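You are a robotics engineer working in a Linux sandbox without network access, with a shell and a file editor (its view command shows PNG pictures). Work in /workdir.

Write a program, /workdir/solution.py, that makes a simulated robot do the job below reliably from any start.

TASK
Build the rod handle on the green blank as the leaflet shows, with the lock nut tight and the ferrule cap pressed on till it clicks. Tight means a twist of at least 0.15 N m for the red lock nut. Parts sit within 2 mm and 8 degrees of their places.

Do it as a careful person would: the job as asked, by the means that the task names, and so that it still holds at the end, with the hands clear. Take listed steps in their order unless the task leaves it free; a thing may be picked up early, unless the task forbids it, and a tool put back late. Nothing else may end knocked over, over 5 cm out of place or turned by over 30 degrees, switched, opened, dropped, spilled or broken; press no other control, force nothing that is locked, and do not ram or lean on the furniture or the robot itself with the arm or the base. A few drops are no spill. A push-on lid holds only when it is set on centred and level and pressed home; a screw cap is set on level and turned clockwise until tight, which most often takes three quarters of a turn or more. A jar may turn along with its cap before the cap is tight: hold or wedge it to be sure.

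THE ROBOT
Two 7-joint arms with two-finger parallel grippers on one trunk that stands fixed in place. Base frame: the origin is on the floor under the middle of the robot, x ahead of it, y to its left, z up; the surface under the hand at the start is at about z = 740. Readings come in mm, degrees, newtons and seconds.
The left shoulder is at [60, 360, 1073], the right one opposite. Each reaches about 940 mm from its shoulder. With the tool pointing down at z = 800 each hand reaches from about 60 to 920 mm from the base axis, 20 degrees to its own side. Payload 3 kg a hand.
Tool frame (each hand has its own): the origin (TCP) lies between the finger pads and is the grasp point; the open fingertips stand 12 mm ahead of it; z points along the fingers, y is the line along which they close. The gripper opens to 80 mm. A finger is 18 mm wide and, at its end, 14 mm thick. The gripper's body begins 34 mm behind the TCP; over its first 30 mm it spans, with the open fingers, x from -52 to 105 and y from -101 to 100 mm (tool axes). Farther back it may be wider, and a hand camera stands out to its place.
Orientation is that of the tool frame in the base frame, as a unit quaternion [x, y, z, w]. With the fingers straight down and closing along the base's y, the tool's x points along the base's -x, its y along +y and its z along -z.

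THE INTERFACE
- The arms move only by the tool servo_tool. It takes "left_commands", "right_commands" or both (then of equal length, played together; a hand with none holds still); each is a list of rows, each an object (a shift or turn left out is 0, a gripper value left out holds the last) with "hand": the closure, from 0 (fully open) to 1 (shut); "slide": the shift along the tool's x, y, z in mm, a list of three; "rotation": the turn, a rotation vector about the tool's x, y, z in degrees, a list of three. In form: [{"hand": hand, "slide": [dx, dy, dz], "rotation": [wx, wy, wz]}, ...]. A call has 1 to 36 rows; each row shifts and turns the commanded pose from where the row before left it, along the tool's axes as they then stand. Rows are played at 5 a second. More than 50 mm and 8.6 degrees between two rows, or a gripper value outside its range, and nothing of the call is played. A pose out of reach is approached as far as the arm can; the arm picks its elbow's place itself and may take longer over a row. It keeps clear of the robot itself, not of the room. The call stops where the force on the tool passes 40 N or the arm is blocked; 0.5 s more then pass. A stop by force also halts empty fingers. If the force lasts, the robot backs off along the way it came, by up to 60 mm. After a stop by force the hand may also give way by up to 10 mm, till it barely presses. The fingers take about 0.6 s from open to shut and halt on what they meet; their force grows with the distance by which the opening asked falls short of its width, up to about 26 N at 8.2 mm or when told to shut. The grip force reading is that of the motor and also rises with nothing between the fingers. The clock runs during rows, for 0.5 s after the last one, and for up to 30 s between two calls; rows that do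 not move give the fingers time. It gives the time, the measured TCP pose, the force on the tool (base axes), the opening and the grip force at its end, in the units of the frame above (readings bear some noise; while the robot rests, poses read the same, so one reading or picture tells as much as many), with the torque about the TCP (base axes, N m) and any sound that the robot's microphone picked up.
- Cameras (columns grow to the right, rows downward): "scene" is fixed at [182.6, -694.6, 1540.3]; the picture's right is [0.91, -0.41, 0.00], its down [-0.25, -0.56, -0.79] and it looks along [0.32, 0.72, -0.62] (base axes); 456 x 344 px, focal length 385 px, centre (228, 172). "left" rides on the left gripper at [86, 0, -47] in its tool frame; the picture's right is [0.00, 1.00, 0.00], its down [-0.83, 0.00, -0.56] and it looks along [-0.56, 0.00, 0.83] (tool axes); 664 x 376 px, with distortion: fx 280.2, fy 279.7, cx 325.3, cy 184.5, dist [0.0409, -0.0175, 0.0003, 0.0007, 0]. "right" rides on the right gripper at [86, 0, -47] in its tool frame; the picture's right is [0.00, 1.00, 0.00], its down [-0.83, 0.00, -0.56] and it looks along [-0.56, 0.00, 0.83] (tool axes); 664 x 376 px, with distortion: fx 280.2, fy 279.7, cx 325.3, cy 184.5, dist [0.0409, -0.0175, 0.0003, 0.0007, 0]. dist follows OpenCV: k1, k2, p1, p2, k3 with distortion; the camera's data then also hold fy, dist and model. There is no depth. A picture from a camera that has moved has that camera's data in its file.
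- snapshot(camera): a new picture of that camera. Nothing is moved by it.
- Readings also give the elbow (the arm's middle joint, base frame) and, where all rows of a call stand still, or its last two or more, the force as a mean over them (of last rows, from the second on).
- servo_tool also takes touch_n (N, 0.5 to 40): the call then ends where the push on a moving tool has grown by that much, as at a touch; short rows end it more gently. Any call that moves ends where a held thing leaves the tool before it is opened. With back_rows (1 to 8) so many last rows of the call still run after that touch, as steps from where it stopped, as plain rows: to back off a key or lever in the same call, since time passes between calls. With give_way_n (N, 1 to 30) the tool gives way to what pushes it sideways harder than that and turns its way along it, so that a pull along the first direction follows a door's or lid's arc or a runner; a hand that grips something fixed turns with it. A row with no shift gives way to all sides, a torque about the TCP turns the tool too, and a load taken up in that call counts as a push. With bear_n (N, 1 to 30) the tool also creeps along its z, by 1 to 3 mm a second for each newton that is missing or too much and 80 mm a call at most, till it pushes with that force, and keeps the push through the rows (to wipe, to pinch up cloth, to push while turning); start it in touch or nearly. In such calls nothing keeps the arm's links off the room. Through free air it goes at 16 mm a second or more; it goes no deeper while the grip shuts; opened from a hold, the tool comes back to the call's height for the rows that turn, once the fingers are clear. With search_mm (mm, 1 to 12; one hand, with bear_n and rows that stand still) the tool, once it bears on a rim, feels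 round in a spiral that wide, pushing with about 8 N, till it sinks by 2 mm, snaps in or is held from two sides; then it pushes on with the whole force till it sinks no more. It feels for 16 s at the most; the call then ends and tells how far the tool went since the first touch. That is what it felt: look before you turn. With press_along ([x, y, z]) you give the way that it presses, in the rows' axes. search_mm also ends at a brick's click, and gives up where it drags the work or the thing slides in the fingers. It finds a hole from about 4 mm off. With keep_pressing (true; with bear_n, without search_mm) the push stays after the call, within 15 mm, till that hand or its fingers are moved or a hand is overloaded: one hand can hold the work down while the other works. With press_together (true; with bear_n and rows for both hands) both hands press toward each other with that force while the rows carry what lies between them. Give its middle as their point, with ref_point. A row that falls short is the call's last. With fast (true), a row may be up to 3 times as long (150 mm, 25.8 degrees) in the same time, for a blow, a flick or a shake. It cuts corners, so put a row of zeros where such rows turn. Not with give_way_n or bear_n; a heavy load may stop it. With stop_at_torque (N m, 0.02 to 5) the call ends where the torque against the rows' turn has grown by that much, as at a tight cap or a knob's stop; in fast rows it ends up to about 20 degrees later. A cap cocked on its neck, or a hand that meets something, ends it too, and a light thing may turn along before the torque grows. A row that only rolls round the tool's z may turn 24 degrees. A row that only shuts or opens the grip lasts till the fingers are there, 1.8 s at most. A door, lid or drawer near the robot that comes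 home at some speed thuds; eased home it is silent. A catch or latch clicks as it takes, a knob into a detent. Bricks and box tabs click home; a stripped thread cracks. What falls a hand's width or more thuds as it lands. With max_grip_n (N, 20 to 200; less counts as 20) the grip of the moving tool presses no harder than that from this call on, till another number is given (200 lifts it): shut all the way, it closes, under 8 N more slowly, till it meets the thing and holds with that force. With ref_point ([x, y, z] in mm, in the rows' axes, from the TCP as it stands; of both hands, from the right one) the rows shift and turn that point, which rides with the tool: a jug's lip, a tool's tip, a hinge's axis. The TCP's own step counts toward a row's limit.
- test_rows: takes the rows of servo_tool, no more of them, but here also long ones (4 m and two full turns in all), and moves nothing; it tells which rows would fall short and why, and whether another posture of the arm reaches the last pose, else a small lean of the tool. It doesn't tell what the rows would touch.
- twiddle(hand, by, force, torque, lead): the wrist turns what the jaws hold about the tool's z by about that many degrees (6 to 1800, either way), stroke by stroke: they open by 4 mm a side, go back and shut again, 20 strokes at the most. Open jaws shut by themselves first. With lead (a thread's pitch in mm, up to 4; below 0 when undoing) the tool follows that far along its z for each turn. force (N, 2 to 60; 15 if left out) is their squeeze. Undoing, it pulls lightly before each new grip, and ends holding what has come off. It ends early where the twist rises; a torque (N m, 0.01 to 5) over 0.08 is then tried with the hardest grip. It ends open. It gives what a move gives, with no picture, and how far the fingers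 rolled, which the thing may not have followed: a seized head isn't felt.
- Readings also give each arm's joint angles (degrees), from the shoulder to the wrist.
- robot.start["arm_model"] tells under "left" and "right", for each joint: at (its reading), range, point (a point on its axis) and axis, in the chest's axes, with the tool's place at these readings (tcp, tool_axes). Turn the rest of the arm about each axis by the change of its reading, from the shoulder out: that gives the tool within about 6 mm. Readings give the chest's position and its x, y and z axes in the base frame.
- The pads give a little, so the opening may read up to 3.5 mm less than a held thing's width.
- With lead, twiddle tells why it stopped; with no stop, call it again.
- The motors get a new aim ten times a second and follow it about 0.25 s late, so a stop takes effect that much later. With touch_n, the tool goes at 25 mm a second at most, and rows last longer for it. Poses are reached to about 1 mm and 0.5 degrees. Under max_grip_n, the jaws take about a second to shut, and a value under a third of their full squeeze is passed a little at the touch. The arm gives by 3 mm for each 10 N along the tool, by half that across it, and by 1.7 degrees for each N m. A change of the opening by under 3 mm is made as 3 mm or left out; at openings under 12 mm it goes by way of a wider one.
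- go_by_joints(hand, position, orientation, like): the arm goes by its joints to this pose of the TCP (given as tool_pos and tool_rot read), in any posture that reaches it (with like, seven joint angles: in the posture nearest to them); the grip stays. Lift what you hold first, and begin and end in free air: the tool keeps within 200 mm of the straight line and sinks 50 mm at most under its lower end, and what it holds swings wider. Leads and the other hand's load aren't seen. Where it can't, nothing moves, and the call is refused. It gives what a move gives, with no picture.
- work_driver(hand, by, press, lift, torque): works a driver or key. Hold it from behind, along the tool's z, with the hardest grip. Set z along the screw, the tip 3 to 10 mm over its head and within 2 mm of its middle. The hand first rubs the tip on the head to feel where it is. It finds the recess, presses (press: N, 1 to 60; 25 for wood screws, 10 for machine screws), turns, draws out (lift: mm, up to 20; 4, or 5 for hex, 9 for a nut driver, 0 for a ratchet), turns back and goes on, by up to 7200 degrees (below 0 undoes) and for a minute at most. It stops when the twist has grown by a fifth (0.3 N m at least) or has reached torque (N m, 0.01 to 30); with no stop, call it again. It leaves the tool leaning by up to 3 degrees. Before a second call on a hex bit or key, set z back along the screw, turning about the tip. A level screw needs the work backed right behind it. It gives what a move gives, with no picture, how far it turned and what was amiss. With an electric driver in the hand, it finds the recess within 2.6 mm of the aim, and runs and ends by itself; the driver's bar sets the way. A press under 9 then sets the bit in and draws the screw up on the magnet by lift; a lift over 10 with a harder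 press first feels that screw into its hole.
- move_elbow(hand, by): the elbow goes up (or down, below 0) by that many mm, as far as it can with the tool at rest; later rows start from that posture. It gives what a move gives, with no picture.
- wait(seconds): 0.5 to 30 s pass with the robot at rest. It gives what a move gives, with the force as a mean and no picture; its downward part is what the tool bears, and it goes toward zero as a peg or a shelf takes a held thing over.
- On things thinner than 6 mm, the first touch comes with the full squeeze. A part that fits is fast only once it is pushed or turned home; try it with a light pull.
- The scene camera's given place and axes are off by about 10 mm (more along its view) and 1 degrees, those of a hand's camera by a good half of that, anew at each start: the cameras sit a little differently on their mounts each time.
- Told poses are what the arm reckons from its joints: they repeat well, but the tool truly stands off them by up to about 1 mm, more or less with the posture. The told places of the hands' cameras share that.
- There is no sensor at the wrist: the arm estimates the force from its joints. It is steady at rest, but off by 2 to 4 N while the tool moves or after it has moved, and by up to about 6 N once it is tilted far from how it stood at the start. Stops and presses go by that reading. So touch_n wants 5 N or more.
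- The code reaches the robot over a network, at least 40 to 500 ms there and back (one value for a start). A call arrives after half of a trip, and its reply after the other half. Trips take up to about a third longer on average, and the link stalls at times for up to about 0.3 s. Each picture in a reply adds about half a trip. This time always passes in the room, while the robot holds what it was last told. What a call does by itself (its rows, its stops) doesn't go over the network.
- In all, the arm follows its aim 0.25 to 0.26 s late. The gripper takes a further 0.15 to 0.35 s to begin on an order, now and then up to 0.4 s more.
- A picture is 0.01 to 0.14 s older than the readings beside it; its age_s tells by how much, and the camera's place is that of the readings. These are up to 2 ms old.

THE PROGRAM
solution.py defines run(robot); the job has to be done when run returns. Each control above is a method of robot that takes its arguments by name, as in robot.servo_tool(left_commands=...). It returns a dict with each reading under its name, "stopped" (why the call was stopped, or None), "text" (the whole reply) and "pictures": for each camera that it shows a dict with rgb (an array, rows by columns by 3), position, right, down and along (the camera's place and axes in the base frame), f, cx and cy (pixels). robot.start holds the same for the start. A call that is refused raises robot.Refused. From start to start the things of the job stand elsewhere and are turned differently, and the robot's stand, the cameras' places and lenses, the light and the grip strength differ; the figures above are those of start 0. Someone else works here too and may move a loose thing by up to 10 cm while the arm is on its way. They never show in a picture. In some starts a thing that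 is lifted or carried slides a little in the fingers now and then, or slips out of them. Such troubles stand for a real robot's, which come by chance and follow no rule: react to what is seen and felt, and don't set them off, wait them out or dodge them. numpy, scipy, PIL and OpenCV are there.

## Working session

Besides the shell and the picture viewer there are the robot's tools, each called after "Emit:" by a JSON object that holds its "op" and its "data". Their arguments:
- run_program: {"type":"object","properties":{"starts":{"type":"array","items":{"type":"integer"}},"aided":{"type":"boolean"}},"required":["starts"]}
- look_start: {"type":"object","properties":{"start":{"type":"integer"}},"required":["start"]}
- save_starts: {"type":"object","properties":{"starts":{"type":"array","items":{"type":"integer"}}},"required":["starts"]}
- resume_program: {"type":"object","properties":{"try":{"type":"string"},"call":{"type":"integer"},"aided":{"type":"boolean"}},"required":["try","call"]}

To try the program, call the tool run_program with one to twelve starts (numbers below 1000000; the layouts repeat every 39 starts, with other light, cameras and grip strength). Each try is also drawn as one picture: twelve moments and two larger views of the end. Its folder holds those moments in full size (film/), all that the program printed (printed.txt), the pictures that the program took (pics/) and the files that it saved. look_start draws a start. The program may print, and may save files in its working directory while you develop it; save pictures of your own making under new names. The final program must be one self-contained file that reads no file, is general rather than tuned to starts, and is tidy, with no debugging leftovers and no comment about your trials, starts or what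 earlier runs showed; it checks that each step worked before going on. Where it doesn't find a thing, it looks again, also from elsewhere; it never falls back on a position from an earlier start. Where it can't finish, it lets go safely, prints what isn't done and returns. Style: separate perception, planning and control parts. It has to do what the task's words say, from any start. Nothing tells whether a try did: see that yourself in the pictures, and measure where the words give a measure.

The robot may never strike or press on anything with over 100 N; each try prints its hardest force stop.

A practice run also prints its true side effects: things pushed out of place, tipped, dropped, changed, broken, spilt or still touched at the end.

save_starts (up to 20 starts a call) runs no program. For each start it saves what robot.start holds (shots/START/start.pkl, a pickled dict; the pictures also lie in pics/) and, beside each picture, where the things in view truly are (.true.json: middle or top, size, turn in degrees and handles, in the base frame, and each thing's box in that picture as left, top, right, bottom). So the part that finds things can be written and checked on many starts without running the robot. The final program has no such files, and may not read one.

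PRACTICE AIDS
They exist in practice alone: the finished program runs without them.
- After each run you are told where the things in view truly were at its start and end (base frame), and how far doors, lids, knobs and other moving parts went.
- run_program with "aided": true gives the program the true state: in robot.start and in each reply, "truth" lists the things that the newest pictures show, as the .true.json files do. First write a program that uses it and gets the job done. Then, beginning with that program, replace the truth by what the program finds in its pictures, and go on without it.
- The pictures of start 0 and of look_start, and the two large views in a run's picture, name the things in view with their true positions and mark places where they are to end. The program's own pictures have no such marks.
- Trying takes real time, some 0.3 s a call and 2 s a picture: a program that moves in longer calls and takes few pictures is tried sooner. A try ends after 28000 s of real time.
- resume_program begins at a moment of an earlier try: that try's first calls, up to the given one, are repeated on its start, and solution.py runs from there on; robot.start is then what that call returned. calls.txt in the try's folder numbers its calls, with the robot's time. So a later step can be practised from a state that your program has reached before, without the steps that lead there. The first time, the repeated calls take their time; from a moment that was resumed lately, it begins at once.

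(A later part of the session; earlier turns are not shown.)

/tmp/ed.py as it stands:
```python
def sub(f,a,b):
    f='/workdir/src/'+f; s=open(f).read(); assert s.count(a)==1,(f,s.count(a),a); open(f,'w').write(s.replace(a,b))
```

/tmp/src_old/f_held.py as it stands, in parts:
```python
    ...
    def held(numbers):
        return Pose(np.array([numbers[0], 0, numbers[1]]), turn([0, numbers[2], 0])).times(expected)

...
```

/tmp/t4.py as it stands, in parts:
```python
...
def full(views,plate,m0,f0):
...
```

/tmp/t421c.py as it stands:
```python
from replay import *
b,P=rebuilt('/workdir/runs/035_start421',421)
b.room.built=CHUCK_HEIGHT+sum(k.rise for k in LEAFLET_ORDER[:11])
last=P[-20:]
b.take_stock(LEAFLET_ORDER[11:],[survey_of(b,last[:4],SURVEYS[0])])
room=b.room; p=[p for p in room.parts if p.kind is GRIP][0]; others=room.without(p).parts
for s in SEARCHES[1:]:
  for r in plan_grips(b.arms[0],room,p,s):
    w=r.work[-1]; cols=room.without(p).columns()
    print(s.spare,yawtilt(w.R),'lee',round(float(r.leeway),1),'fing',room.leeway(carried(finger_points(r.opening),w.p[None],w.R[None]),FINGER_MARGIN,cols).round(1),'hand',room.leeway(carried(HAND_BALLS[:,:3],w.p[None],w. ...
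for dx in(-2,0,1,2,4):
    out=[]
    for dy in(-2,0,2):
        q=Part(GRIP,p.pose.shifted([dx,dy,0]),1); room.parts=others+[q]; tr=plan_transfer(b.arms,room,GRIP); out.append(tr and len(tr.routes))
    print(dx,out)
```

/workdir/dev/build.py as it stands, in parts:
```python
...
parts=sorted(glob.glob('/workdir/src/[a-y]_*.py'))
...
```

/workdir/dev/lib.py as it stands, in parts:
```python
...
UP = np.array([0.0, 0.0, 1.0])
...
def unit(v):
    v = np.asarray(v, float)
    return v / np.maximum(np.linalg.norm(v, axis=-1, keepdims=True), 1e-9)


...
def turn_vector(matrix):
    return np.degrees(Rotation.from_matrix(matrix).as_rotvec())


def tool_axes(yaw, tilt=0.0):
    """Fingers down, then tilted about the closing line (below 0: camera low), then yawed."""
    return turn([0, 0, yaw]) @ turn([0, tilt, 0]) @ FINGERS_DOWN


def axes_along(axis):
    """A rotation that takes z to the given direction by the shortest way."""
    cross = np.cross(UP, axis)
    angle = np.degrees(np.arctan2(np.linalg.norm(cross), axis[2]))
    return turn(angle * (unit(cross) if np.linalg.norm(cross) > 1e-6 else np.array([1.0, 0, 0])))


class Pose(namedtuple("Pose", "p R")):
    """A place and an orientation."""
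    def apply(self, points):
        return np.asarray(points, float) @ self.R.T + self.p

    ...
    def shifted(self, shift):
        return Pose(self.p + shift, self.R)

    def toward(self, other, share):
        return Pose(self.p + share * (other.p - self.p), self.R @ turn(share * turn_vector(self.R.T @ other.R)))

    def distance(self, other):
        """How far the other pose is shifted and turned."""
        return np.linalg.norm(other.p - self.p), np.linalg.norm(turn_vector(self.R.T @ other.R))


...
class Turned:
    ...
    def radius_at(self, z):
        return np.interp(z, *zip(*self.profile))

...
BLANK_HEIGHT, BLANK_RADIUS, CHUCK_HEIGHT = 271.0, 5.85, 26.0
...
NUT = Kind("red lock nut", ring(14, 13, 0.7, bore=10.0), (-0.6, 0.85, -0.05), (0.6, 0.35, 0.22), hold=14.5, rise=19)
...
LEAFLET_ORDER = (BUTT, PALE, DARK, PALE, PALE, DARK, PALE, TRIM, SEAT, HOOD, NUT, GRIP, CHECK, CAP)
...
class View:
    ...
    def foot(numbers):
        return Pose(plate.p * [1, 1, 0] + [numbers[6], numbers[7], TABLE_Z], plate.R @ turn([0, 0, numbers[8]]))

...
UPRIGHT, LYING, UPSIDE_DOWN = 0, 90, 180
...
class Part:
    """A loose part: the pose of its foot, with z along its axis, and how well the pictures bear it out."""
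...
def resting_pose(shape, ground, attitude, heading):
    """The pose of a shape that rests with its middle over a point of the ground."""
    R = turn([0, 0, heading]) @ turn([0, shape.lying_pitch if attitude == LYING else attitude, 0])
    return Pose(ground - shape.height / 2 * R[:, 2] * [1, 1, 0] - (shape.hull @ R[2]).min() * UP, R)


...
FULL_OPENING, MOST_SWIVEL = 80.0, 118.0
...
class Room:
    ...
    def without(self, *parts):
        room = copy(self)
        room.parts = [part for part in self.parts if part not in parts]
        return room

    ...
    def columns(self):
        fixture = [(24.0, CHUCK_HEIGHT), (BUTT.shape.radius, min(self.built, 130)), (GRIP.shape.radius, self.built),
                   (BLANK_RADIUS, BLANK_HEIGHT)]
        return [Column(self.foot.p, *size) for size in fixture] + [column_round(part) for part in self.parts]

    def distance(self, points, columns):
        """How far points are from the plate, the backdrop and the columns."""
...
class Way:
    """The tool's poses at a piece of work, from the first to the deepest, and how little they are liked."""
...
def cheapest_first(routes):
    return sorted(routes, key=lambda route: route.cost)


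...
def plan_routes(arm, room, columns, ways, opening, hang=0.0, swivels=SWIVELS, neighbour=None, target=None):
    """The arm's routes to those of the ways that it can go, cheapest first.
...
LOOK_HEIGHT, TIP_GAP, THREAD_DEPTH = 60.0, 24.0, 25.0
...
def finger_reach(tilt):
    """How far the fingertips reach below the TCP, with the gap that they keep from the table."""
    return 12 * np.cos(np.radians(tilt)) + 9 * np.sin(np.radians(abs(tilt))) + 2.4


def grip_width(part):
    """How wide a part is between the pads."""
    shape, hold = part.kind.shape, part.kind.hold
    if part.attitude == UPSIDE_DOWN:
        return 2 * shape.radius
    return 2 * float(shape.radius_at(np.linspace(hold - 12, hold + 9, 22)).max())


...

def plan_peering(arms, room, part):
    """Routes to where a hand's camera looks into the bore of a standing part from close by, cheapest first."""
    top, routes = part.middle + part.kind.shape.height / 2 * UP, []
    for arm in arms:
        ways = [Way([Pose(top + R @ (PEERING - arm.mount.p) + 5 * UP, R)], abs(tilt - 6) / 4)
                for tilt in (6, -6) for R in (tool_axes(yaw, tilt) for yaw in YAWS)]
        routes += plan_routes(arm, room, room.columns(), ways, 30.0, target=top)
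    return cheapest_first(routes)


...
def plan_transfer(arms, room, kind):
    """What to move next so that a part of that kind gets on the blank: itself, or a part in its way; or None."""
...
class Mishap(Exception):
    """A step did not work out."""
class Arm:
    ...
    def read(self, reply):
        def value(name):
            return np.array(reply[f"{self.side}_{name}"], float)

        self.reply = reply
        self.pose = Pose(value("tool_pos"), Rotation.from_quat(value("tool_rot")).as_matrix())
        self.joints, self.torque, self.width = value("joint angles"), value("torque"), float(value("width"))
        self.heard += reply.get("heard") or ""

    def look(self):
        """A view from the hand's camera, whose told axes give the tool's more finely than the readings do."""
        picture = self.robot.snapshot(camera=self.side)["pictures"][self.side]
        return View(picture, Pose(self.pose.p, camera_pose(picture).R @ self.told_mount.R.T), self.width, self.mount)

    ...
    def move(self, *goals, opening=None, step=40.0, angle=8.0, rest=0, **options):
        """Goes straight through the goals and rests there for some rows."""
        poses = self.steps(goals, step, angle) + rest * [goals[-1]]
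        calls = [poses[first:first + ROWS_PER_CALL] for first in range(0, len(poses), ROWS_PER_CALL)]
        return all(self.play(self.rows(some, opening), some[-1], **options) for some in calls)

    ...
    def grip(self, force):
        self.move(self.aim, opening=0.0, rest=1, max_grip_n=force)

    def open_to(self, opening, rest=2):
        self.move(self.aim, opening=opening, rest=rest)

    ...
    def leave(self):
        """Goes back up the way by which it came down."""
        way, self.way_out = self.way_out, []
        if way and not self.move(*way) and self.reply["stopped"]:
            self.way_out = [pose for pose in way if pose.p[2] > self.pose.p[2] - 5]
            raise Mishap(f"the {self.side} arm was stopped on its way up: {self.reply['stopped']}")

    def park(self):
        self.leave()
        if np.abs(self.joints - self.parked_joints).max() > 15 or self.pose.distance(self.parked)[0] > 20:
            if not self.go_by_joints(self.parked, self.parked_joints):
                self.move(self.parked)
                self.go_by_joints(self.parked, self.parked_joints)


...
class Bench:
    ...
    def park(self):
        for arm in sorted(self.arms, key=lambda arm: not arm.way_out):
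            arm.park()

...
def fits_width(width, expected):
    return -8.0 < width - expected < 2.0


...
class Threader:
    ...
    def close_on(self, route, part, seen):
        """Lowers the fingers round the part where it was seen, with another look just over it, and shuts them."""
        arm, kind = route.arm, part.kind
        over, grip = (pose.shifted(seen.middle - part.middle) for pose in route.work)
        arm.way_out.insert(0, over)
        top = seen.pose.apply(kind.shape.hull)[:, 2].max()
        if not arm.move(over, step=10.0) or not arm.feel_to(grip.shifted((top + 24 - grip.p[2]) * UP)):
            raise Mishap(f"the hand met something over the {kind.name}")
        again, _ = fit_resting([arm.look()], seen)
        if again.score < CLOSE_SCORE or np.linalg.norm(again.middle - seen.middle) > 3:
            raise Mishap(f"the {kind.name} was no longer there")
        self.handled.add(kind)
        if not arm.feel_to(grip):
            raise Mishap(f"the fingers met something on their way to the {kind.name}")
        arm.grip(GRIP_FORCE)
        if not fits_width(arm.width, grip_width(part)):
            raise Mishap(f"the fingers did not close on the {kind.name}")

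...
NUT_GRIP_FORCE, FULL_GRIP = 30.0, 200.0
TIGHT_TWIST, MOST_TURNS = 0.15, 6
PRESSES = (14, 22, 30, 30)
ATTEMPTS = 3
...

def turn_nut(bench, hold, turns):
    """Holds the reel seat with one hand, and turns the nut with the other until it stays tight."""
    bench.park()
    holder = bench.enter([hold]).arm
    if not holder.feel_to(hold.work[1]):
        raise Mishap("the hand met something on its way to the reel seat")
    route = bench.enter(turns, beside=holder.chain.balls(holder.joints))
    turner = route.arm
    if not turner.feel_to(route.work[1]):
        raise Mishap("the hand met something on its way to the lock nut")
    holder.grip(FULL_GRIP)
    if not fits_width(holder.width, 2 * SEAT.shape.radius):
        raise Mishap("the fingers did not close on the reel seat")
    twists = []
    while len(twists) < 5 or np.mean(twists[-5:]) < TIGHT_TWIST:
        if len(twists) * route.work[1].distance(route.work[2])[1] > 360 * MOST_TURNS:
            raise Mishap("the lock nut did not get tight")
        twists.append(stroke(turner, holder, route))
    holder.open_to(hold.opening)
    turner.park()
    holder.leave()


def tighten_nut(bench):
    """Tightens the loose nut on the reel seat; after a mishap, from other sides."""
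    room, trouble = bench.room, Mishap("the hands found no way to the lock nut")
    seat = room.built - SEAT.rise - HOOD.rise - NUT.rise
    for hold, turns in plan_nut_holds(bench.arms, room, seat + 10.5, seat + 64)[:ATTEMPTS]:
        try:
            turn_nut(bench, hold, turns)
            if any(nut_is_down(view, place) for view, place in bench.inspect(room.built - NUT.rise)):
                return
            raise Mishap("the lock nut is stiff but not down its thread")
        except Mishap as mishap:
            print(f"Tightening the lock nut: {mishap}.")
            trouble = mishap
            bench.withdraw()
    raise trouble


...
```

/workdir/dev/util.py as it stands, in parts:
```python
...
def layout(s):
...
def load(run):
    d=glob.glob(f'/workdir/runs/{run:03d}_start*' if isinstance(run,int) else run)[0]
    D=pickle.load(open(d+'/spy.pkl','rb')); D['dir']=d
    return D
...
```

```bash
cd /workdir
python3 - <<'EOF'
L=[l.split() for l in open('/workdir/runs/035_start420/calls.txt') if l[0].isdigit()]
prev=None;s=None
for i,l in enumerate(L):
    if l[3]!='servo_tool':
        if s is not None and i-s>14: print('servo run',L[s][0],L[s][1],'to',L[i-1][0],L[i-1][1],i-s)
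        s=None
    elif s is None: s=i
import sys
EOF
grep -n "def centred" -A8 src/*.py; grep -n "def side_poses" -A12 src/l_handle.py; grep -h "twist" runs/030_start*/notes.txt runs/029*/notes.txt runs/025*/notes.txt | cut -c1-260 | head -12
```

```text
servo run 347 837.8 to 495 1219.2 149
servo run 503 1263.7 to 563 1416.8 61
src/f_held.py:8:def centred(held, kind):
src/f_held.py-9-    """A part's pose in the tool's frame after the flat pads have closed on it and drawn its axis between them."""
src/f_held.py-10-    axis = held.R[:, 2]
src/f_held.py-11-    middle = held.apply(kind.shape.height / 2 * UP) * [1, 0, 1]
src/f_held.py-12-    R = axes_along(unit(axis * [1, 0, 1])) @ axes_along(axis).T @ held.R
src/f_held.py-13-    return Pose(middle - kind.shape.height / 2 * R[:, 2], R)
src/f_held.py-14-
src/f_held.py-15-
src/f_held.py-16-def measure_sag(view, kind, pose):
16:def side_poses(room, height, heading, tilt, sweep=0.0):
17-    """A nearly level hand that comes in on the blank at that height, and then goes clockwise round it."""
18-    place = room.foot.apply(height * UP)
19-    poses = [Pose(place, tool_axes(heading - angle, tilt)) for angle in np.unique([0.0, sweep])]
20-    return [poses[0].shifted(-STAND_OFF * unit(poses[0].R[:, 2] * [1, 1, 0]))] + poses
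21-
22-
23-def plan_side_grips(arms, room, height):
24-    """Routes that end with the open fingers of a nearly level hand on both sides of the blank, cheapest first."""
25-    ways = [Way(side_poses(room, height, heading, tilt), cost)
26-            for heading in HEADINGS for tilt, cost in ((-80, 0.0), (-72, 1.0))]
27-    return cheapest_first(route for arm in arms for route in plan_routes(arm, room, room.columns(), ways, 46.0))
28-
[396] twists [ 0.  1. -2.  1.  0.  3. -1.  0. -1.  2.  2. -4. -2.  8. -1. -1.  2. 17. 30. 31.]
[431] twists [ 2. -6.  3.  4.  1. -3. -1.  1.  0.  3.  0. -4. -1. -2. -0. -2.  1. 34. 30. 22.]
[432] twists [ 4. -6. -5.  0. -1. -5.  1. -2.  2. -3.  0.  4.  1.  4.  4. -2. -1. 17. 10. 18. 31. 38.]
[381] twists [ 5. -1.  1.  1.  1.  1.  2. -1.  1.  1.  0. -4. -2.  1.  3. -3. -1. 11. 21. 15. 29. 18.]
[378] twists [ 4.  3.  4.  1. -3.  0.  1.  0. -8. -3. -6. -6. -2.  2. -2. -0. -1.  4.  5. 12. 21. 20. 14. 20.]
[221] twists [ 4.  4.  5.  5. -1.  0. -3. -5.  5.  4.  4.  1.  6. -3.  2.  0. -2. 26.  4. 11. 20.  8.  9.  7. 24. 22. 23.]
    twists.append(stroke(turner, holder, route))
```

```bash
cd /workdir; cat > solution.py <<'EOF'
import numpy as np
from scipy.spatial.transform import Rotation
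def run(robot):
    s = robot.start
    T, H = ("left", "right") if s["left_width"] > s["right_width"] else ("right", "left")
    R = Rotation.from_quat(s[T + "_tool_rot"]).as_matrix()
    print("turner", T, s[T + "_tool_pos"], R[:, 2].round(2), "holder", s[H + "_tool_pos"], Rotation.from_quat(s[H + "_tool_rot"]).as_matrix()[:, 2].round(2), s[H + "_width"], s[H + "_grasp_force"], s[H + "_ft_force"])
    up = R[2]
    def go(rows, **k): return robot.servo_tool(**{T + "_commands": rows}, **k)
    def tz(r): return np.array([r[T + "_torque"][2], -r[H + "_torque"][2]])
    def yaws():
        r = robot.snapshot(camera="scene")
        return [t["yaw"] for n in ("red lock nut", "reel seat") for t in r.get("truth", []) if t["name"] == n]
    def stroke(step, n, waits=0, grip=30):
        g = go(2 * [{"hand": 1.0}], max_grip_n=grip)
        e = go(n * [{"rotation": (-step * up).tolist()}])
        ws = [robot.wait(seconds=0.5) for _ in range(waits)]
        o = go(3 * [{"hand": 1 - 42 / 80}])
        go(8 * [{"rotation": (step * n / 8 * up).tolist()}] + [{}])
        tw = tz(e) - tz(o)
        print(f"  grip {g[T + '_grasp_force']} w {g[T + '_width']} twist {tw.round(2)} later {[round(float((tz(w) - tz(o)).mean()), 2) for w in ws]} F {np.round(e[T + '_ft_force'])} {np.round(e[H + '_ft_force'])} yaw {yaws()} {e.get('heard') or ''}")
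        return tw
    print(yaws())
    for step, n, waits in ((4, 15, 0), (8, 7, 0), (8, 2, 3)):
        print("step", step, "rows", n)
        print(" mean", np.mean([stroke(step, n, waits) for _ in range(6)], axis=0).round(3))
EOF
```

```text
(no output)
```

Emit:
{"op": "resume_program", "data": {"try": "035_start420", "call": 437, "aided": true}}

```text
start 420: the program ran to its end; ended at 1263 s after 109 calls; force stops 0; side effects: rh seat is still touched; picture: runs/037_start420/film.png
truly, at the start (base frame, mm): rubber butt ring middle [626.0, 108.0, 749.0], turned 39.0 degrees; pale cork ring middle [674.0, 22.0, 746.0], turned 121.0 degrees; dark cork ring middle [634.0, -71.0, 746.0], turned -7.0 degrees; pale cork ring middle [447.0, -173.0, 746.0], turned 36.0 degrees; pale cork ring middle [514.0, -155.0, 746.0], turned 106.0 degrees; dark cork ring middle [513.0, 19.0, 746.0], turned 114.0 degrees; pale cork ring middle [583.0, -324.0, 746.0], turned 116.0 degrees; gold trim ring middle [436.0, 71.0, 744.0], turned -108.0 degrees; reel seat middle [659.0, -394.0, 777.0], turned 140.0 degrees; sliding hood middle [680.0, -324.0, 747.0], turned -66.0 degrees; tapered fore grip middle [515.0, -316.0, 757.0], turned 145.0 degrees; winding check middle [736.0, -376.0, 744.0], turned 77.0 degrees; red lock nut middle [763.0, -160.0, 746.0], turned 170.0 degrees; yellow ferrule cap middle [743.0, -248.0, 749.0], turned -4.0 degrees
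truly, at the end (base frame, mm): rubber butt ring middle [615.0, -180.0, 775.0], turned 56.0 degrees; pale cork ring middle [615.0, -180.0, 828.0], turned 135.0 degrees; dark cork ring middle [615.0, -180.0, 841.0], turned -2.0 degrees; pale cork ring middle [615.0, -180.0, 815.0], turned 13.0 degrees; pale cork ring middle [615.0, -180.0, 790.0], turned 91.0 degrees; dark cork ring middle [615.0, -180.0, 803.0], turned 107.0 degrees; pale cork ring middle [615.0, -180.0, 853.0], turned 114.0 degrees; gold trim ring middle [615.0, -180.0, 864.0], turned -126.0 degrees; reel seat middle [615.0, -181.0, 905.0], turned 121.0 degrees; sliding hood middle [615.0, -180.0, 917.0], turned 50.0 degrees; tapered fore grip middle [515.0, -316.0, 757.0], turned 145.0 degrees; winding check middle [736.0, -376.0, 744.0], turned 77.0 degrees; red lock nut middle [615.0, -181.0, 930.0], turned -52.0 degrees; yellow ferrule cap middle [743.0, -248.0, 749.0], turned -4.0 degrees; leaflet middle [918.0, 43.0, 873.0], turned -91.0 degrees
turner right [614.6, -180.3, 932.9] [-0.37  0.91 -0.17] holder [615.0, -178.8, 879.6] [-0.17 -0.97 -0.18] 26.0 20.1 [2.4, 2.6, 1.0]
[95.0, -94.0]
step 4 rows 15
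  grip 19.6 w 27.4 twist [0.15 0.07] later [] F [-1. -2.  2.] [2. 2. 2.] yaw [68.0, -121.0] 
  grip 19.9 w 27.1 twist [0.08 0.21] later [] F [-1. -1.  2.] [3. 2. 3.] yaw [44.0, -144.0] 
  grip 19.7 w 26.9 twist [0.08 0.1 ] later [] F [-2. -2.  3.] [3. 2. 2.] yaw [25.0, -163.0] 
  grip 19.7 w 27.1 twist [ 0.07 -0.02] later [] F [ 0. -2.  3.] [4. 2. 2.] yaw [23.0, -165.0] 
  grip 20.3 w 27.4 twist [0.15 0.07] later [] F [-0. -2.  2.] [3. 1. 1.] yaw [-5.0, 167.0] 
  grip 20.2 w 27.1 twist [0.14 0.15] later [] F [-2. -3.  2.] [ 5.  2. -1.] yaw [-23.0, 150.0] 
 mean [0.112 0.097]
step 8 rows 7
  grip 19.8 w 27.1 twist [0.2  0.14] later [] F [-4. -3.  3.] [ 4.  0. -1.] yaw [-30.0, 143.0] 
  grip 20.2 w 26.9 twist [0.05 0.08] later [] F [-3. -2.  3.] [3. 1. 1.] yaw [-32.0, 141.0] 
  grip 20.0 w 26.9 twist [0.15 0.24] later [] F [-2. -1.  3.] [ 2. -2.  1.] yaw [-33.0, 140.0] 
  grip 20.5 w 26.9 twist [0.15 0.19] later [] F [-3. -2.  2.] [2. 2. 1.] yaw [-43.0, 129.0] 
  grip 19.7 w 27.1 twist [0.08 0.08] later [] F [-3. -2.  1.] [1. 2. 2.] yaw [-46.0, 127.0] 
  grip 20.2 w 27.1 twist [0.02 0.  ] later [] F [-0. -2.  2.] [2. 2. 2.] yaw [-48.0, 125.0] 
 mean [0.108 0.122]
step 8 rows 2
  grip 20.2 w 27.1 twist [0.1  0.12] later [0.08, 0.07, 0.1] F [1. 1. 4.] [2. 2. 2.] yaw [-49.0, 124.0] 
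  grip 19.9 w 27.1 twist [0.05 0.12] later [0.0, -0.02, -0.04] F [1. 2. 2.] [3. 3. 2.] yaw [-50.0, 123.0] 
  grip 19.9 w 27.4 twist [0.08 0.14] later [0.09, 0.03, -0.01] F [0. 2. 3.] [3. 2. 2.] yaw [-50.0, 123.0] 
  grip 20.5 w 27.4 twist [0.11 0.14] later [0.11, 0.1, 0.13] F [ 1. -0.  3.] [3. 2. 2.] yaw [-51.0, 122.0] 
  grip 20.2 w 27.4 twist [0.14 0.36] later [0.22, 0.26, 0.22] F [-0.  3.  3.] [4. 2. 2.] yaw [-52.0, 121.0] 
  grip 20.0 w 27.4 twist [0.22 0.13] later [0.13, 0.15, 0.16] F [-2.  3.  4.] [5. 1. 2.] yaw [-52.0, 121.0] 
 mean [0.117 0.168]
```

```bash
cd /workdir && cp solution.py dev/probe_twist.py; cp dev/solution_v2.py solution.py; cat $(ls -d runs/*_start420 | tail -1)/printed.txt
```

```text
turner right [614.6, -180.3, 932.9] [-0.37  0.91 -0.17] holder [615.0, -178.8, 879.6] [-0.17 -0.97 -0.18] 26.0 20.1 [2.4, 2.6, 1.0]
[95.0, -94.0]
step 4 rows 15
  grip 19.6 w 27.4 twist [0.15 0.07] later [] F [-1. -2.  2.] [2. 2. 2.] yaw [68.0, -121.0] 
  grip 19.9 w 27.1 twist [0.08 0.21] later [] F [-1. -1.  2.] [3. 2. 3.] yaw [44.0, -144.0] 
  grip 19.7 w 26.9 twist [0.08 0.1 ] later [] F [-2. -2.  3.] [3. 2. 2.] yaw [25.0, -163.0] 
  grip 19.7 w 27.1 twist [ 0.07 -0.02] later [] F [ 0. -2.  3.] [4. 2. 2.] yaw [23.0, -165.0] 
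  grip 20.3 w 27.4 twist [0.15 0.07] later [] F [-0. -2.  2.] [3. 1. 1.] yaw [-5.0, 167.0] 
  grip 20.2 w 27.1 twist [0.14 0.15] later [] F [-2. -3.  2.] [ 5.  2. -1.] yaw [-23.0, 150.0] 
 mean [0.112 0.097]
step 8 rows 7
  grip 19.8 w 27.1 twist [0.2  0.14] later [] F [-4. -3.  3.] [ 4.  0. -1.] yaw [-30.0, 143.0] 
  grip 20.2 w 26.9 twist [0.05 0.08] later [] F [-3. -2.  3.] [3. 1. 1.] yaw [-32.0, 141.0] 
  grip 20.0 w 26.9 twist [0.15 0.24] later [] F [-2. -1.  3.] [ 2. -2.  1.] yaw [-33.0, 140.0] 
  grip 20.5 w 26.9 twist [0.15 0.19] later [] F [-3. -2.  2.] [2. 2. 1.] yaw [-43.0, 129.0] 
  grip 19.7 w 27.1 twist [0.08 0.08] later [] F [-3. -2.  1.] [1. 2. 2.] yaw [-46.0, 127.0] 
  grip 20.2 w 27.1 twist [0.02 0.  ] later [] F [-0. -2.  2.] [2. 2. 2.] yaw [-48.0, 125.0] 
 mean [0.108 0.122]
step 8 rows 2
  grip 20.2 w 27.1 twist [0.1  0.12] later [0.08, 0.07, 0.1] F [1. 1. 4.] [2. 2. 2.] yaw [-49.0, 124.0] 
  grip 19.9 w 27.1 twist [0.05 0.12] later [0.0, -0.02, -0.04] F [1. 2. 2.] [3. 3. 2.] yaw [-50.0, 123.0] 
  grip 19.9 w 27.4 twist [0.08 0.14] later [0.09, 0.03, -0.01] F [0. 2. 3.] [3. 2. 2.] yaw [-50.0, 123.0] 
  grip 20.5 w 27.4 twist [0.11 0.14] later [0.11, 0.1, 0.13] F [ 1. -0.  3.] [3. 2. 2.] yaw [-51.0, 122.0] 
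  grip 20.2 w 27.4 twist [0.14 0.36] later [0.22, 0.26, 0.22] F [-0.  3.  3.] [4. 2. 2.] yaw [-52.0, 121.0] 
  grip 20.0 w 27.4 twist [0.22 0.13] later [0.13, 0.15, 0.16] F [-2.  3.  4.] [5. 1. 2.] yaw [-52.0, 121.0] 
 mean [0.117 0.168]
```

```bash
cd /workdir; cat > solution.py <<'EOF'
import numpy as np
from scipy.spatial.transform import Rotation
def run(robot):
    s = robot.start
    T, H = ("left", "right") if s["left_width"] > s["right_width"] else ("right", "left")
    up = {k: Rotation.from_quat(s[k + "_tool_rot"]).as_matrix()[2] for k in (T, H)}
    def go(k, rows, **o): return robot.servo_tool(**{k + "_commands": rows}, **o)
    def fz(r): return np.array([r[T + "_mean force"][2], r[H + "_mean force"][2]])
    def z(r): return np.array([r[T + "_tool_pos"][2], r[H + "_tool_pos"][2]])
    def slide(k, d, n): return n * [{"slide": (d / n * up[k]).tolist()}] + 2 * [{}]
    for d in (-2, -4, -6, -6, -6):
        go(T, slide(T, 3, 2))
        go(T, 2 * [{"hand": 1.0}], max_grip_n=200); a = go(T, 3 * [{}])
        e = go(T, slide(T, d, 6)); w = go(T, 3 * [{}])
        go(T, 3 * [{"hand": 1 - 42 / 80}]); o = go(T, 3 * [{}])
        print("nut", d, "F", (fz(e) - fz(o)).round(1), "later", (fz(w) - fz(o)).round(1), "windup", (z(e) - z(o)).round(1), e[T + "_grasp_force"], e["stopped"])
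        go(T, slide(T, -d - 3, 2))
    for d in (4, 7, 7, 7):
        go(T, 2 * [{"hand": 1.0}], max_grip_n=200); go(H, 2 * [{"hand": 1.0}], max_grip_n=200)
        e = go(H, slide(H, d, 6)); w = go(H, 3 * [{}])
        go(H, 3 * [{"hand": 1 - 42 / 80}]); o = go(H, 3 * [{}])
        print("seat", d, "F", (fz(e) - fz(o)).round(1), "later", (fz(w) - fz(o)).round(1), "windup", (z(e) - z(o)).round(1), e[H + "_grasp_force"], e["stopped"])
        go(T, 3 * [{"hand": 1 - 42 / 80}]); go(H, slide(H, -d, 3))
EOF
```

```text
(no output)
```

Emit:
{"op": "resume_program", "data": {"try": "035_start420", "call": 437, "aided": true}}

```text
start 420: the program ran to its end; ended at 1199 s after 72 calls; force stops 0; side effects: none; picture: runs/038_start420/film.png
truly, at the start (base frame, mm): rubber butt ring middle [626.0, 108.0, 749.0], turned 39.0 degrees; pale cork ring middle [674.0, 22.0, 746.0], turned 121.0 degrees; dark cork ring middle [634.0, -71.0, 746.0], turned -7.0 degrees; pale cork ring middle [447.0, -173.0, 746.0], turned 36.0 degrees; pale cork ring middle [514.0, -155.0, 746.0], turned 106.0 degrees; dark cork ring middle [513.0, 19.0, 746.0], turned 114.0 degrees; pale cork ring middle [583.0, -324.0, 746.0], turned 116.0 degrees; gold trim ring middle [436.0, 71.0, 744.0], turned -108.0 degrees; reel seat middle [659.0, -394.0, 777.0], turned 140.0 degrees; sliding hood middle [680.0, -324.0, 747.0], turned -66.0 degrees; tapered fore grip middle [515.0, -316.0, 757.0], turned 145.0 degrees; winding check middle [736.0, -376.0, 744.0], turned 77.0 degrees; red lock nut middle [763.0, -160.0, 746.0], turned 170.0 degrees; yellow ferrule cap middle [743.0, -248.0, 749.0], turned -4.0 degrees
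truly, at the end (base frame, mm): rubber butt ring middle [615.0, -180.0, 775.0], turned 56.0 degrees; pale cork ring middle [615.0, -180.0, 828.0], turned 135.0 degrees; dark cork ring middle [615.0, -180.0, 841.0], turned -2.0 degrees; pale cork ring middle [615.0, -180.0, 815.0], turned 13.0 degrees; pale cork ring middle [615.0, -180.0, 790.0], turned 92.0 degrees; dark cork ring middle [615.0, -180.0, 803.0], turned 107.0 degrees; pale cork ring middle [615.0, -180.0, 853.0], turned 115.0 degrees; gold trim ring middle [615.0, -180.0, 864.0], turned -123.0 degrees; reel seat middle [615.0, -180.0, 905.0], turned -93.0 degrees; sliding hood middle [615.0, -180.0, 916.0], turned -163.0 degrees; tapered fore grip middle [515.0, -316.0, 757.0], turned 145.0 degrees; winding check middle [736.0, -376.0, 744.0], turned 77.0 degrees; red lock nut middle [615.0, -180.0, 929.0], turned 96.0 degrees; yellow ferrule cap middle [743.0, -248.0, 749.0], turned -4.0 degrees; leaflet middle [918.0, 43.0, 873.0], turned -91.0 degrees
nut -2 F [ 5.4 -0. ] later [ 5.6 -0. ] windup [-0.1 -0.1] 20.3 None
nut -4 F [ 9.4 -0. ] later [ 9.1 -0. ] windup [ 0.  -0.3] 19.9 None
nut -6 F [10.4 -0.2] later [10.3 -0.2] windup [-0.2 -0.3] 19.8 None
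nut -6 F [10.5  0. ] later [10.5  0. ] windup [-0.2 -0.4] 20.2 None
nut -6 F [10.5 -0. ] later [10.5 -0. ] windup [-0.2 -0.3] 19.7 None
seat 4 F [ 3.3 -5.5] later [ 3.4 -5.4] windup [ 1.3 -2.4] 19.9 None
seat 7 F [  8.8 -12. ] later [  9.3 -12.6] windup [ 3.7 -2.8] 20.0 None
seat 7 F [ 10.6 -11.8] later [ 11.2 -12.4] windup [ 3.8 -2.7] 19.8 None
seat 7 F [  9.7 -11.8] later [ 10.2 -12.4] windup [ 3.8 -2. ] 19.9 None
```

```bash
cd /workdir && cp solution.py dev/probe_axial.py; cp dev/solution_v2.py solution.py
```

```text
(no output)
```

```bash
cd /workdir; cat > solution.py <<'EOF'
import numpy as np, pickle
from scipy.spatial.transform import Rotation
def run(robot):
    s = robot.start
    T, H = ("left", "right") if s["left_width"] > s["right_width"] else ("right", "left")
    up = Rotation.from_quat(s[T + "_tool_rot"]).as_matrix()[2]
    def go(rows, **k): return robot.servo_tool(**{T + "_commands": rows}, **k)
    log = []
    def note(tag, r):
        p = robot.snapshot(camera=H)
        c = p["pictures"][H]
        yaws = [t["yaw"] for n in ("red lock nut", "reel seat") for t in p.get("truth", []) if t["name"] == n]
        log.append(dict(tag=tag, cam=np.array([c["right"], c["down"], c["along"]]).T, pos=c["position"], yaws=yaws, T=T, H=H,
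                        **{k: v for k, v in r.items() if k.startswith(("left_", "right_"))}))
    note("open", go([{}]))
    for step, n in ((2, 30), (3, 20)):
        note("grip", go(2 * [{"hand": 1.0}], max_grip_n=200))
        for i in range(n):
            note("step", go([{"rotation": (-step * up).tolist()}]))
        note("open", go(3 * [{"hand": 1 - 42 / 80}]))
        note("open", go(8 * [{"rotation": (step * n / 8 * up).tolist()}] + [{}]))
    pickle.dump(log, open("ripple.pkl", "wb"))
EOF
```

```text
(no output)
```

Emit:
{"op": "resume_program", "data": {"try": "035_start420", "call": 437, "aided": true}}

```text
start 420: the program ran to its end; ended at 1163 s after 114 calls; force stops 0; side effects: rh seat is still touched; picture: runs/039_start420/film.png
truly, at the start (base frame, mm): rubber butt ring middle [626.0, 108.0, 749.0], turned 39.0 degrees; pale cork ring middle [674.0, 22.0, 746.0], turned 121.0 degrees; dark cork ring middle [634.0, -71.0, 746.0], turned -7.0 degrees; pale cork ring middle [447.0, -173.0, 746.0], turned 36.0 degrees; pale cork ring middle [514.0, -155.0, 746.0], turned 106.0 degrees; dark cork ring middle [513.0, 19.0, 746.0], turned 114.0 degrees; pale cork ring middle [583.0, -324.0, 746.0], turned 116.0 degrees; gold trim ring middle [436.0, 71.0, 744.0], turned -108.0 degrees; reel seat middle [659.0, -394.0, 777.0], turned 140.0 degrees; sliding hood middle [680.0, -324.0, 747.0], turned -66.0 degrees; tapered fore grip middle [515.0, -316.0, 757.0], turned 145.0 degrees; winding check middle [736.0, -376.0, 744.0], turned 77.0 degrees; red lock nut middle [763.0, -160.0, 746.0], turned 170.0 degrees; yellow ferrule cap middle [743.0, -248.0, 749.0], turned -4.0 degrees
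truly, at the end (base frame, mm): rubber butt ring middle [615.0, -180.0, 775.0], turned 56.0 degrees; pale cork ring middle [615.0, -180.0, 828.0], turned 135.0 degrees; dark cork ring middle [615.0, -180.0, 841.0], turned -2.0 degrees; pale cork ring middle [615.0, -180.0, 815.0], turned 13.0 degrees; pale cork ring middle [615.0, -180.0, 790.0], turned 92.0 degrees; dark cork ring middle [615.0, -180.0, 803.0], turned 108.0 degrees; pale cork ring middle [615.0, -180.0, 853.0], turned 116.0 degrees; gold trim ring middle [615.0, -180.0, 864.0], turned -123.0 degrees; reel seat middle [615.0, -180.0, 905.0], turned -113.0 degrees; sliding hood middle [615.0, -180.0, 916.0], turned 176.0 degrees; tapered fore grip middle [515.0, -316.0, 757.0], turned 145.0 degrees; winding check middle [736.0, -376.0, 744.0], turned 77.0 degrees; red lock nut middle [615.0, -180.0, 929.0], turned 74.0 degrees; yellow ferrule cap middle [743.0, -248.0, 749.0], turned -4.0 degrees; leaflet middle [918.0, 43.0, 873.0], turned -91.0 degrees
```

```bash
cd /workdir && cp solution.py dev/probe_ripple.py; cp dev/solution_v2.py solution.py; cat > /tmp/rip.py <<'EOF'
import pickle,glob,numpy as np,sys
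from scipy.spatial.transform import Rotation as Ro
L=pickle.load(open(sorted(glob.glob('/workdir/runs/*/ripple.pkl'))[-1],'rb'))
R0=Ro.from_matrix(L[0]['cam']); T,H=L[0]['T'],L[0]['H']
A=np.array([[-np.degrees((Ro.from_matrix(l['cam'])*R0.inv()).as_rotvec()[2]),l[T+'_torque'][2]-L[0][T+'_torque'][2],-l[H+'_torque'][2]+L[0][H+'_torque'][2],l[T+'_width'],l[H+'_width']] for l in L])
for l,a in zip(L,A): print(l['tag'][0],'%.2f %.2f %.2f %.1f %.1f'%tuple(a),*[int(y) for y in l['yaws']],end=' | ')
print(); print(np.polyfit(A[:,0],A[:,1],1),np.polyfit(A[:,0],A[:,2],1),np.corrcoef(A[:,:3].T).round(2))
EOF
python3 /tmp/rip.py
```

```text
o -0.00 0.00 0.00 42.1 26.0 95 -94 | g -0.01 0.00 0.02 27.4 26.0 95 -94 | s 0.12 0.13 -0.04 27.1 26.0 95 -94 | s 0.08 0.30 -0.02 27.1 26.0 95 -94 | s 0.21 0.31 0.03 27.1 26.0 95 -94 | s 0.23 0.27 0.00 27.1 26.0 95 -94 | s 0.31 0.31 0.09 27.1 26.0 94 -94 | s 0.37 0.18 0.06 27.1 26.0 94 -94 | s 0.32 0.10 -0.02 27.1 26.0 94 -94 | s 0.17 0.16 0.03 26.9 26.0 94 -94 | s 0.17 0.08 0.11 26.9 26.0 94 -94 | s 0.15 0.10 0.11 26.9 26.0 94 -94 | s 0.34 0.24 0.24 26.9 26.0 94 -95 | s 0.23 0.07 0.13 27.1 26.0 94 -95 | s 0.30 0.13 0.17 27.1 26.0 93 -95 | s 0.33 0.27 0.20 27.1 26.0 93 -95 | s 0.37 0.23 0.26 27.1 26.0 93 -95 | s 0.39 0.34 0.27 27.1 26.0 93 -95 | s 0.33 0.34 0.24 27.1 26.0 93 -95 | s 0.28 0.26 0.12 27.1 26.0 92 -96 | s 0.30 0.37 0.17 27.1 26.0 92 -96 | s 0.22 0.37 0.14 27.1 26.0 92 -96 | s 0.24 0.41 0.14 27.1 26.0 92 -96 | s 0.09 0.31 0.06 27.1 26.0 92 -96 | s 0.19 0.37 0.09 27.1 26.0 92 -96 | s 0.20 0.35 0.12 27.1 26.0 92 -96 | s 0.25 0.41 0.11 27.1 26.0 92 -96 | s 0.37 0.45 0.17 27.1 26.0 92 -96 | s 0.31 0.45 0.14 26.9 26.0 92 -96 | s 0.24 0.32 0.04 26.9 26.0 92 -96 | s 0.24 0.35 0.07 26.9 26.0 92 -96 | s 0.26 0.33 0.10 26.9 26.0 92 -96 | o 0.01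 0.16 -0.19 41.9 26.0 92 -96 | o 0.01 0.17 -0.23 41.9 26.0 92 -96 | g 0.07 0.19 -0.18 27.1 26.0 92 -96 | s 0.19 0.23 -0.04 27.1 26.0 92 -96 | s 0.24 0.09 -0.02 27.1 26.0 91 -96 | s 0.13 0.09 -0.05 27.1 26.0 92 -96 | s 0.22 0.23 0.00 27.1 26.0 91 -96 | s 0.25 0.34 -0.02 27.1 26.0 91 -96 | s 0.06 0.37 -0.08 26.9 26.0 91 -96 | s 0.13 0.31 -0.08 26.9 26.0 91 -96 | s 0.23 0.39 0.01 26.9 26.0 91 -96 | s 0.21 0.29 0.04 27.1 26.0 91 -96 | s 0.30 0.34 0.12 27.1 26.0 91 -96 | s 0.35 0.29 0.20 27.1 26.0 91 -96 | s 0.26 0.47 0.07 27.1 26.0 91 -96 | s 0.38 0.47 0.11 27.1 26.0 88 -99 | s 0.28 0.41 0.14 27.1 26.0 85 -102 | s 0.31 0.37 0.04 27.1 26.0 82 -105 | s 0.33 0.49 0.04 27.1 26.0 79 -107 | s 0.45 0.58 0.43 27.1 26.2 77 -110 | s 0.18 0.58 0.23 27.1 26.2 73 -113 | s 0.16 0.76 0.04 27.1 26.2 73 -113 | s 0.13 0.50 0.01 27.1 26.2 74 -113 | o 0.00 0.45 -0.09 42.1 26.2 74 -113 | o -0.01 -0.05 -0.07 42.1 26.2 74 -113 | 
[0.50111295 0.18564744] [ 0.78644376 -0.10571449] [[1.   0.36 0.75]
 [0.36 1.   0.34]
 [0.75 0.34 1.  ]]
```

```bash
cd /workdir; grep -n "note(" src/p_fasten.py; grep -n "torque\|grip_width\|fits_width" src/*.py; cat > /tmp/w.py <<'EOF'
import sys,re; sys.path.insert(0,'/tmp')
from ed import sub
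s=open('/workdir/src/p_fasten.py').read()
a=s.index('def stroke('); b=s.index('def turn_nut(')
s=s[:a]+'''def stroke(turner, holder, route, stops):
    """Turns the nut once along the route's arc, and gives the greatest twist at that many stops on the way.

    The twist is measured by how far the hand that holds the reel seat gives, which its camera's axes tell.
    """
    _, start, end = route.work
    turner.grip(NUT_GRIP_FORCE)
    if not fits_width(turner.width, 2 * NUT.shape.radius):
        raise Mishap("the fingers did not close on the lock nut")
    strained = []
    for share in np.linspace(0, 1, stops + 1)[1:]:
        turner.move(start.toward(end, share), angle=4.0)
        strained.append(holder.look().tool.R)
    turner.open_to(route.opening)
    relaxed = holder.look().tool.R
    if not turner.move(start, rest=1):
        raise Mishap("the hand was stopped at the lock nut")
    return max(turn_vector(relaxed @ R.T)[2] for R in strained) / GIVE_PER_TWIST


'''+s[b:]
open('/workdir/src/p_fasten.py','w').write(s)
sub('p_fasten.py','TIGHT_TWIST, MOST_TURNS = 0.15, 6\n','''STIFF_TWIST, TIGHT_TWIST, GIVE_PER_TWIST = 0.06, 0.15, 1.7  # N m, and degrees for each N m
TIGHT_STROKES, MOST_TURNS = 3, 6
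''')
sub('p_fasten.py','''    twists = []
    while len(twists) < 5 or np.mean(twists[-5:]) < TIGHT_TWIST:
''','''    twists = [0.0]
    while min(twists[-TIGHT_STROKES:]) < TIGHT_TWIST:
''')
sub('p_fasten.py','twists.append(stroke(turner, holder, route))','twists.append(stroke(turner, holder, route, stops=12 if twists[-1] > STIFF_TWIST else 1))')
sub('p_fasten.py','''    """Holds the reel seat with one hand, and turns the nut with the other until it stays tight."""''',
'''    """Holds the reel seat with one hand, turns the nut with the other until it stays tight, and gives the twist."""''')
sub('p_fasten.py','''    turner.park()
    holder.leave()
''','''    turner.park()
    holder.leave()
    return min(twists[-TIGHT_STROKES:])
''')
sub('p_fasten.py','''            turn_nut(bench, hold, turns)
''','''            twist = turn_nut(bench, hold, turns)
''')
sub('p_fasten.py','''room.built - NUT.rise)):
                return
''','''room.built - NUT.rise)):
                print(f"The lock nut is down its thread and stands a twist of {twist:.2f} N m.")
                return
''')
sub('m_arm.py','''self.joints, self.torque, self.width = value("joint angles"), value("torque"), float(value("width"))''','''self.joints, self.width = value("joint angles"), float(value("width"))''')

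s=open('/workdir/src/k_plans.py').read()
a=s.index('def grip_width('); b=s.index('def plan_peering(')
s=s[:a]+'''def grip_width(part, R):
    """How wide a part is between the pads of a hand with these axes."""
    shape, hold = part.kind.shape, part.kind.hold
    if is_endwise(R.T @ part.pose.R[:, 2]):
        return shape.height
    if part.attitude == UPSIDE_DOWN:
        return 2 * shape.radius
    return 2 * float(shape.radius_at(np.linspace(hold - 12, hold + 9, 22)).max())


def grip_choices(part, search):
    """How far along a part it may be taken, at which yaws and extra cost: across it, and if it lies by its ends."""
    hold, height, (x, y, _) = part.kind.hold, part.kind.shape.height, part.pose.R[:, 2]
    if part.attitude != LYING:
        return [(hold if part.attitude == UPRIGHT else height - hold, search.yaws, 0.0)]
    across = np.degrees(np.arctan2(y, x)) + np.array([0, 180])
    return [(min(hold, height - 4), across, 0.0), (height / 2, across + 90, 3.0)]


def plan_grips(arm, room, part, search):
    """Routes that end with the open fingers on both sides of a part, cheapest first."""
    shape, routes = part.kind.shape, []
    ground = part.pose.apply(shape.hull)[:, 2].min()
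    for along, yaws, extra in grip_choices(part, search):
        point, ways = part.pose.apply(along * UP), []
        for tilt in search.tilts:
            place = np.array([*point[:2], max(point[2], ground + finger_reach(tilt))])
            cost = search.cost + extra + abs(tilt) / 8 * (1.5 if shape.height < 10 else 0.8)
            grips = [Pose(place, tool_axes(yaw, tilt)) for yaw in yaws]
            ways += [Way([grip.shifted(LOOK_HEIGHT * UP), grip], cost) for grip in grips]
        opening = min(grip_width(part, tool_axes(yaws[0])) + search.spare, FULL_OPENING)
        routes += plan_routes(arm, room, room.without(part).columns(), ways, opening, point[2] - ground,
                              search.swivels, target=part.middle)
    return cheapest_first(routes)


'''+s[b:]
open('/workdir/src/k_plans.py','w').write(s)
sub('f_held.py','''def centred(held, kind):
    """A part's pose in the tool's frame after the flat pads have closed on it and drawn its axis between them."""
    axis = held.R[:, 2]
''','''def is_endwise(axis):
    """Whether a part whose axis lies so in the tool's frame has its ends toward the pads."""
    return abs(axis[1]) > 0.7


def centred(held, kind):
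    """A part's pose in the tool's frame after the flat pads have closed on it and drawn it square between them."""
    axis = held.R[:, 2]
''')
sub('f_held.py','axes_along(unit(axis * [1, 0, 1])) @','axes_along(unit(axis * ([0, 1, 0] if is_endwise(axis) else [1, 0, 1]))) @')
sub('o_job.py','grip_width(part))','grip_width(part, grip.R))')
sub('o_job.py','return -8.0 < width - expected < 2.0','return max(expected - 8, 3) < width < expected + 2')
EOF
python3 /tmp/w.py && python3 dev/build.py lib && sed -n 36,58p src/p_fasten.py
cat > dev/lying.py <<'EOF'
from util import *
import lib
rng=np.random.default_rng(int(sys.argv[1])); full=lib.grip_choices; res=[]
for s in map(int,sys.argv[1:]):
    room,arms=layout(s)
    for j in range(8):
        k=LEAFLET_ORDER[rng.integers(14)]
        r=room.without(); r.parts=[q for q in r.parts if LEAFLET_ORDER.index(q.kind)>LEAFLET_ORDER.index(k)]
        r.built=CHUCK_HEIGHT+sum(q.rise for q in LEAFLET_ORDER[:LEAFLET_ORDER.index(k)])
        for _ in range(5000):
            g=np.array([rng.uniform(320,900),rng.uniform(-600,600),740]); head=rng.uniform(0,360) if j%2 else 90+rng.normal(0,10)
            q=Part(k,resting_pose(k.shape,g,LYING,head),1); hull=q.pose.apply(k.shape.hull)
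            gap=r.distance(hull,r.columns()).min()
            if gap>0 and (j%2 or gap<6): break
        r.parts.append(q); out=[]
        for f in (lambda p,s:full(p,s)[:1],full):
            lib.grip_choices=f; out.append(bool(plan_transfer(arms,r,k)))
        res.append((j%2,*out))
        if not out[1]: print(s,NK[k.name],'free' if j%2 else 'against',g[:2].round(),round(head),'gap',round(float(gap)),'foot',room.foot.p[:2].round(),flush=True)
res=np.array(res)
for m in(1,0): print('free' if m else 'against','n, old ok, new ok',(res[:,0]==m).sum(),res[res[:,0]==m,1:].sum(0))
EOF
nproc; (dev/py /tmp/t421c.py | tail -5) ; export OMP_NUM_THREADS=1; (timeout 500 dev/py dev/lying.py 0 3 6 9 12 15 18 21 24 27 > /tmp/l1.txt 2>&1 & timeout 500 dev/py dev/lying.py 1 4 7 10 13 16 19 22 25 31 > /tmp/l2.txt 2>&1; wait); cat /tmp/l1.txt /tmp/l2.txt
```

```text
39:    note("holder", holder.side, holder.width)
45:            note("twists", np.round(100 * np.array(twists)))
48:    note("twists", np.round(100 * np.array(twists)))
65:            note("MISHAP", mishap)
83:                note("press", force, arm.pose.p, arm.reply.get("heard"), arm.reply["stopped"])
src/k_plans.py:23:def grip_width(part):
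src/k_plans.py:45:    return plan_routes(arm, room, room.without(part).columns(), ways, grip_width(part) + search.spare,
src/m_arm.py:37:        self.joints, self.torque, self.width = value("joint angles"), value("torque"), float(value("width"))
src/o_job.py:28:def fits_width(width, expected):
src/o_job.py:76:        if not fits_width(arm.width, grip_width(part)):
src/o_job.py:192:        if not fits_width(arm.width, 2 * NUT.shape.radius) or not arm.feel_to(clear):
src/p_fasten.py:15:    if not fits_width(turner.width, 2 * NUT.shape.radius):
src/p_fasten.py:19:    strained = turner.torque[2] - holder.torque[2]
src/p_fasten.py:22:    twist = (strained - (turner.torque[2] - holder.torque[2])) / 2
src/p_fasten.py:40:    if not fits_width(holder.width, 2 * SEAT.shape.radius):
    if not holder.feel_to(hold.work[1]):
        raise Mishap("the hand met something on its way to the reel seat")
    route = bench.enter(turns, beside=holder.chain.balls(holder.joints))
    turner = route.arm
    if not turner.feel_to(route.work[1]):
        raise Mishap("the hand met something on its way to the lock nut")
    holder.grip(FULL_GRIP)
    note("holder", holder.side, holder.width)
    if not fits_width(holder.width, 2 * SEAT.shape.radius):
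        raise Mishap("the fingers did not close on the reel seat")
    twists = [0.0]
    while min(twists[-TIGHT_STROKES:]) < TIGHT_TWIST:
        if len(twists) * route.work[1].distance(route.work[2])[1] > 360 * MOST_TURNS:
            note("twists", np.round(100 * np.array(twists)))
            raise Mishap("the lock nut did not get tight")
        twists.append(stroke(turner, holder, route, stops=12 if twists[-1] > STIFF_TWIST else 1))
    note("twists", np.round(100 * np.array(twists)))
    holder.open_to(hold.opening)
    turner.park()
    holder.leave()
    return min(twists[-TIGHT_STROKES:])


2
0 grip against [680. 594.] 83 gap 2 foot [612.  25.]
3 dark against [778.  68.] 75 gap 2 foot [708. 121.]
3 nut free [895. 508.] 55 gap 1 foot [708. 121.]
1 check against [721. 400.] 76 gap 5 foot [ 615. -182.]
1 seat free [868. 375.] 353 gap 15 foot [ 615. -182.]
4 butt against [895. 272.] 78 gap 5 foot [ 663. -132.]
4 dark against [861. -65.] 75 gap 3 foot [ 663. -132.]
7 cap against [ 757. -148.] 90 gap 1 foot [711. -82.]
7 cap free [838. -65.] 154 gap 60 foot [711. -82.]
13 nut against [788. 545.] 108 gap 1 foot [663. -18.]
13 pale against [855. 112.] 69 gap 3 foot [663. -18.]
16 grip against [ 825. -225.] 80 gap 1 foot [ 608. -173.]Traceback (most recent call last):
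  File "/tmp/t421c.py", line 5, in <module>
    b.take_stock(LEAFLET_ORDER[11:],[survey_of(b,last[:4],SURVEYS[0])])
    ~~~~~~~~~~~~^^^^^^^^^^^^^^^^^^^^^^^^^^^^^^^^^^^^^^^^^^^^^^^^^^^^^^^
  File "/workdir/dev/lib.py", line 1821, in take_stock
    note("parts", len(room.parts), "of", len(wanted), [kind.name for kind in lacking(wanted, room.parts)], [(p.kind.name, p.attitude, p.middle, round(p.score, 2)) for p in room.parts if p.attitude or p.score < 0.45])
    ^^^^
NameError: name 'note' is not defined. Did you mean: 'None'?
```

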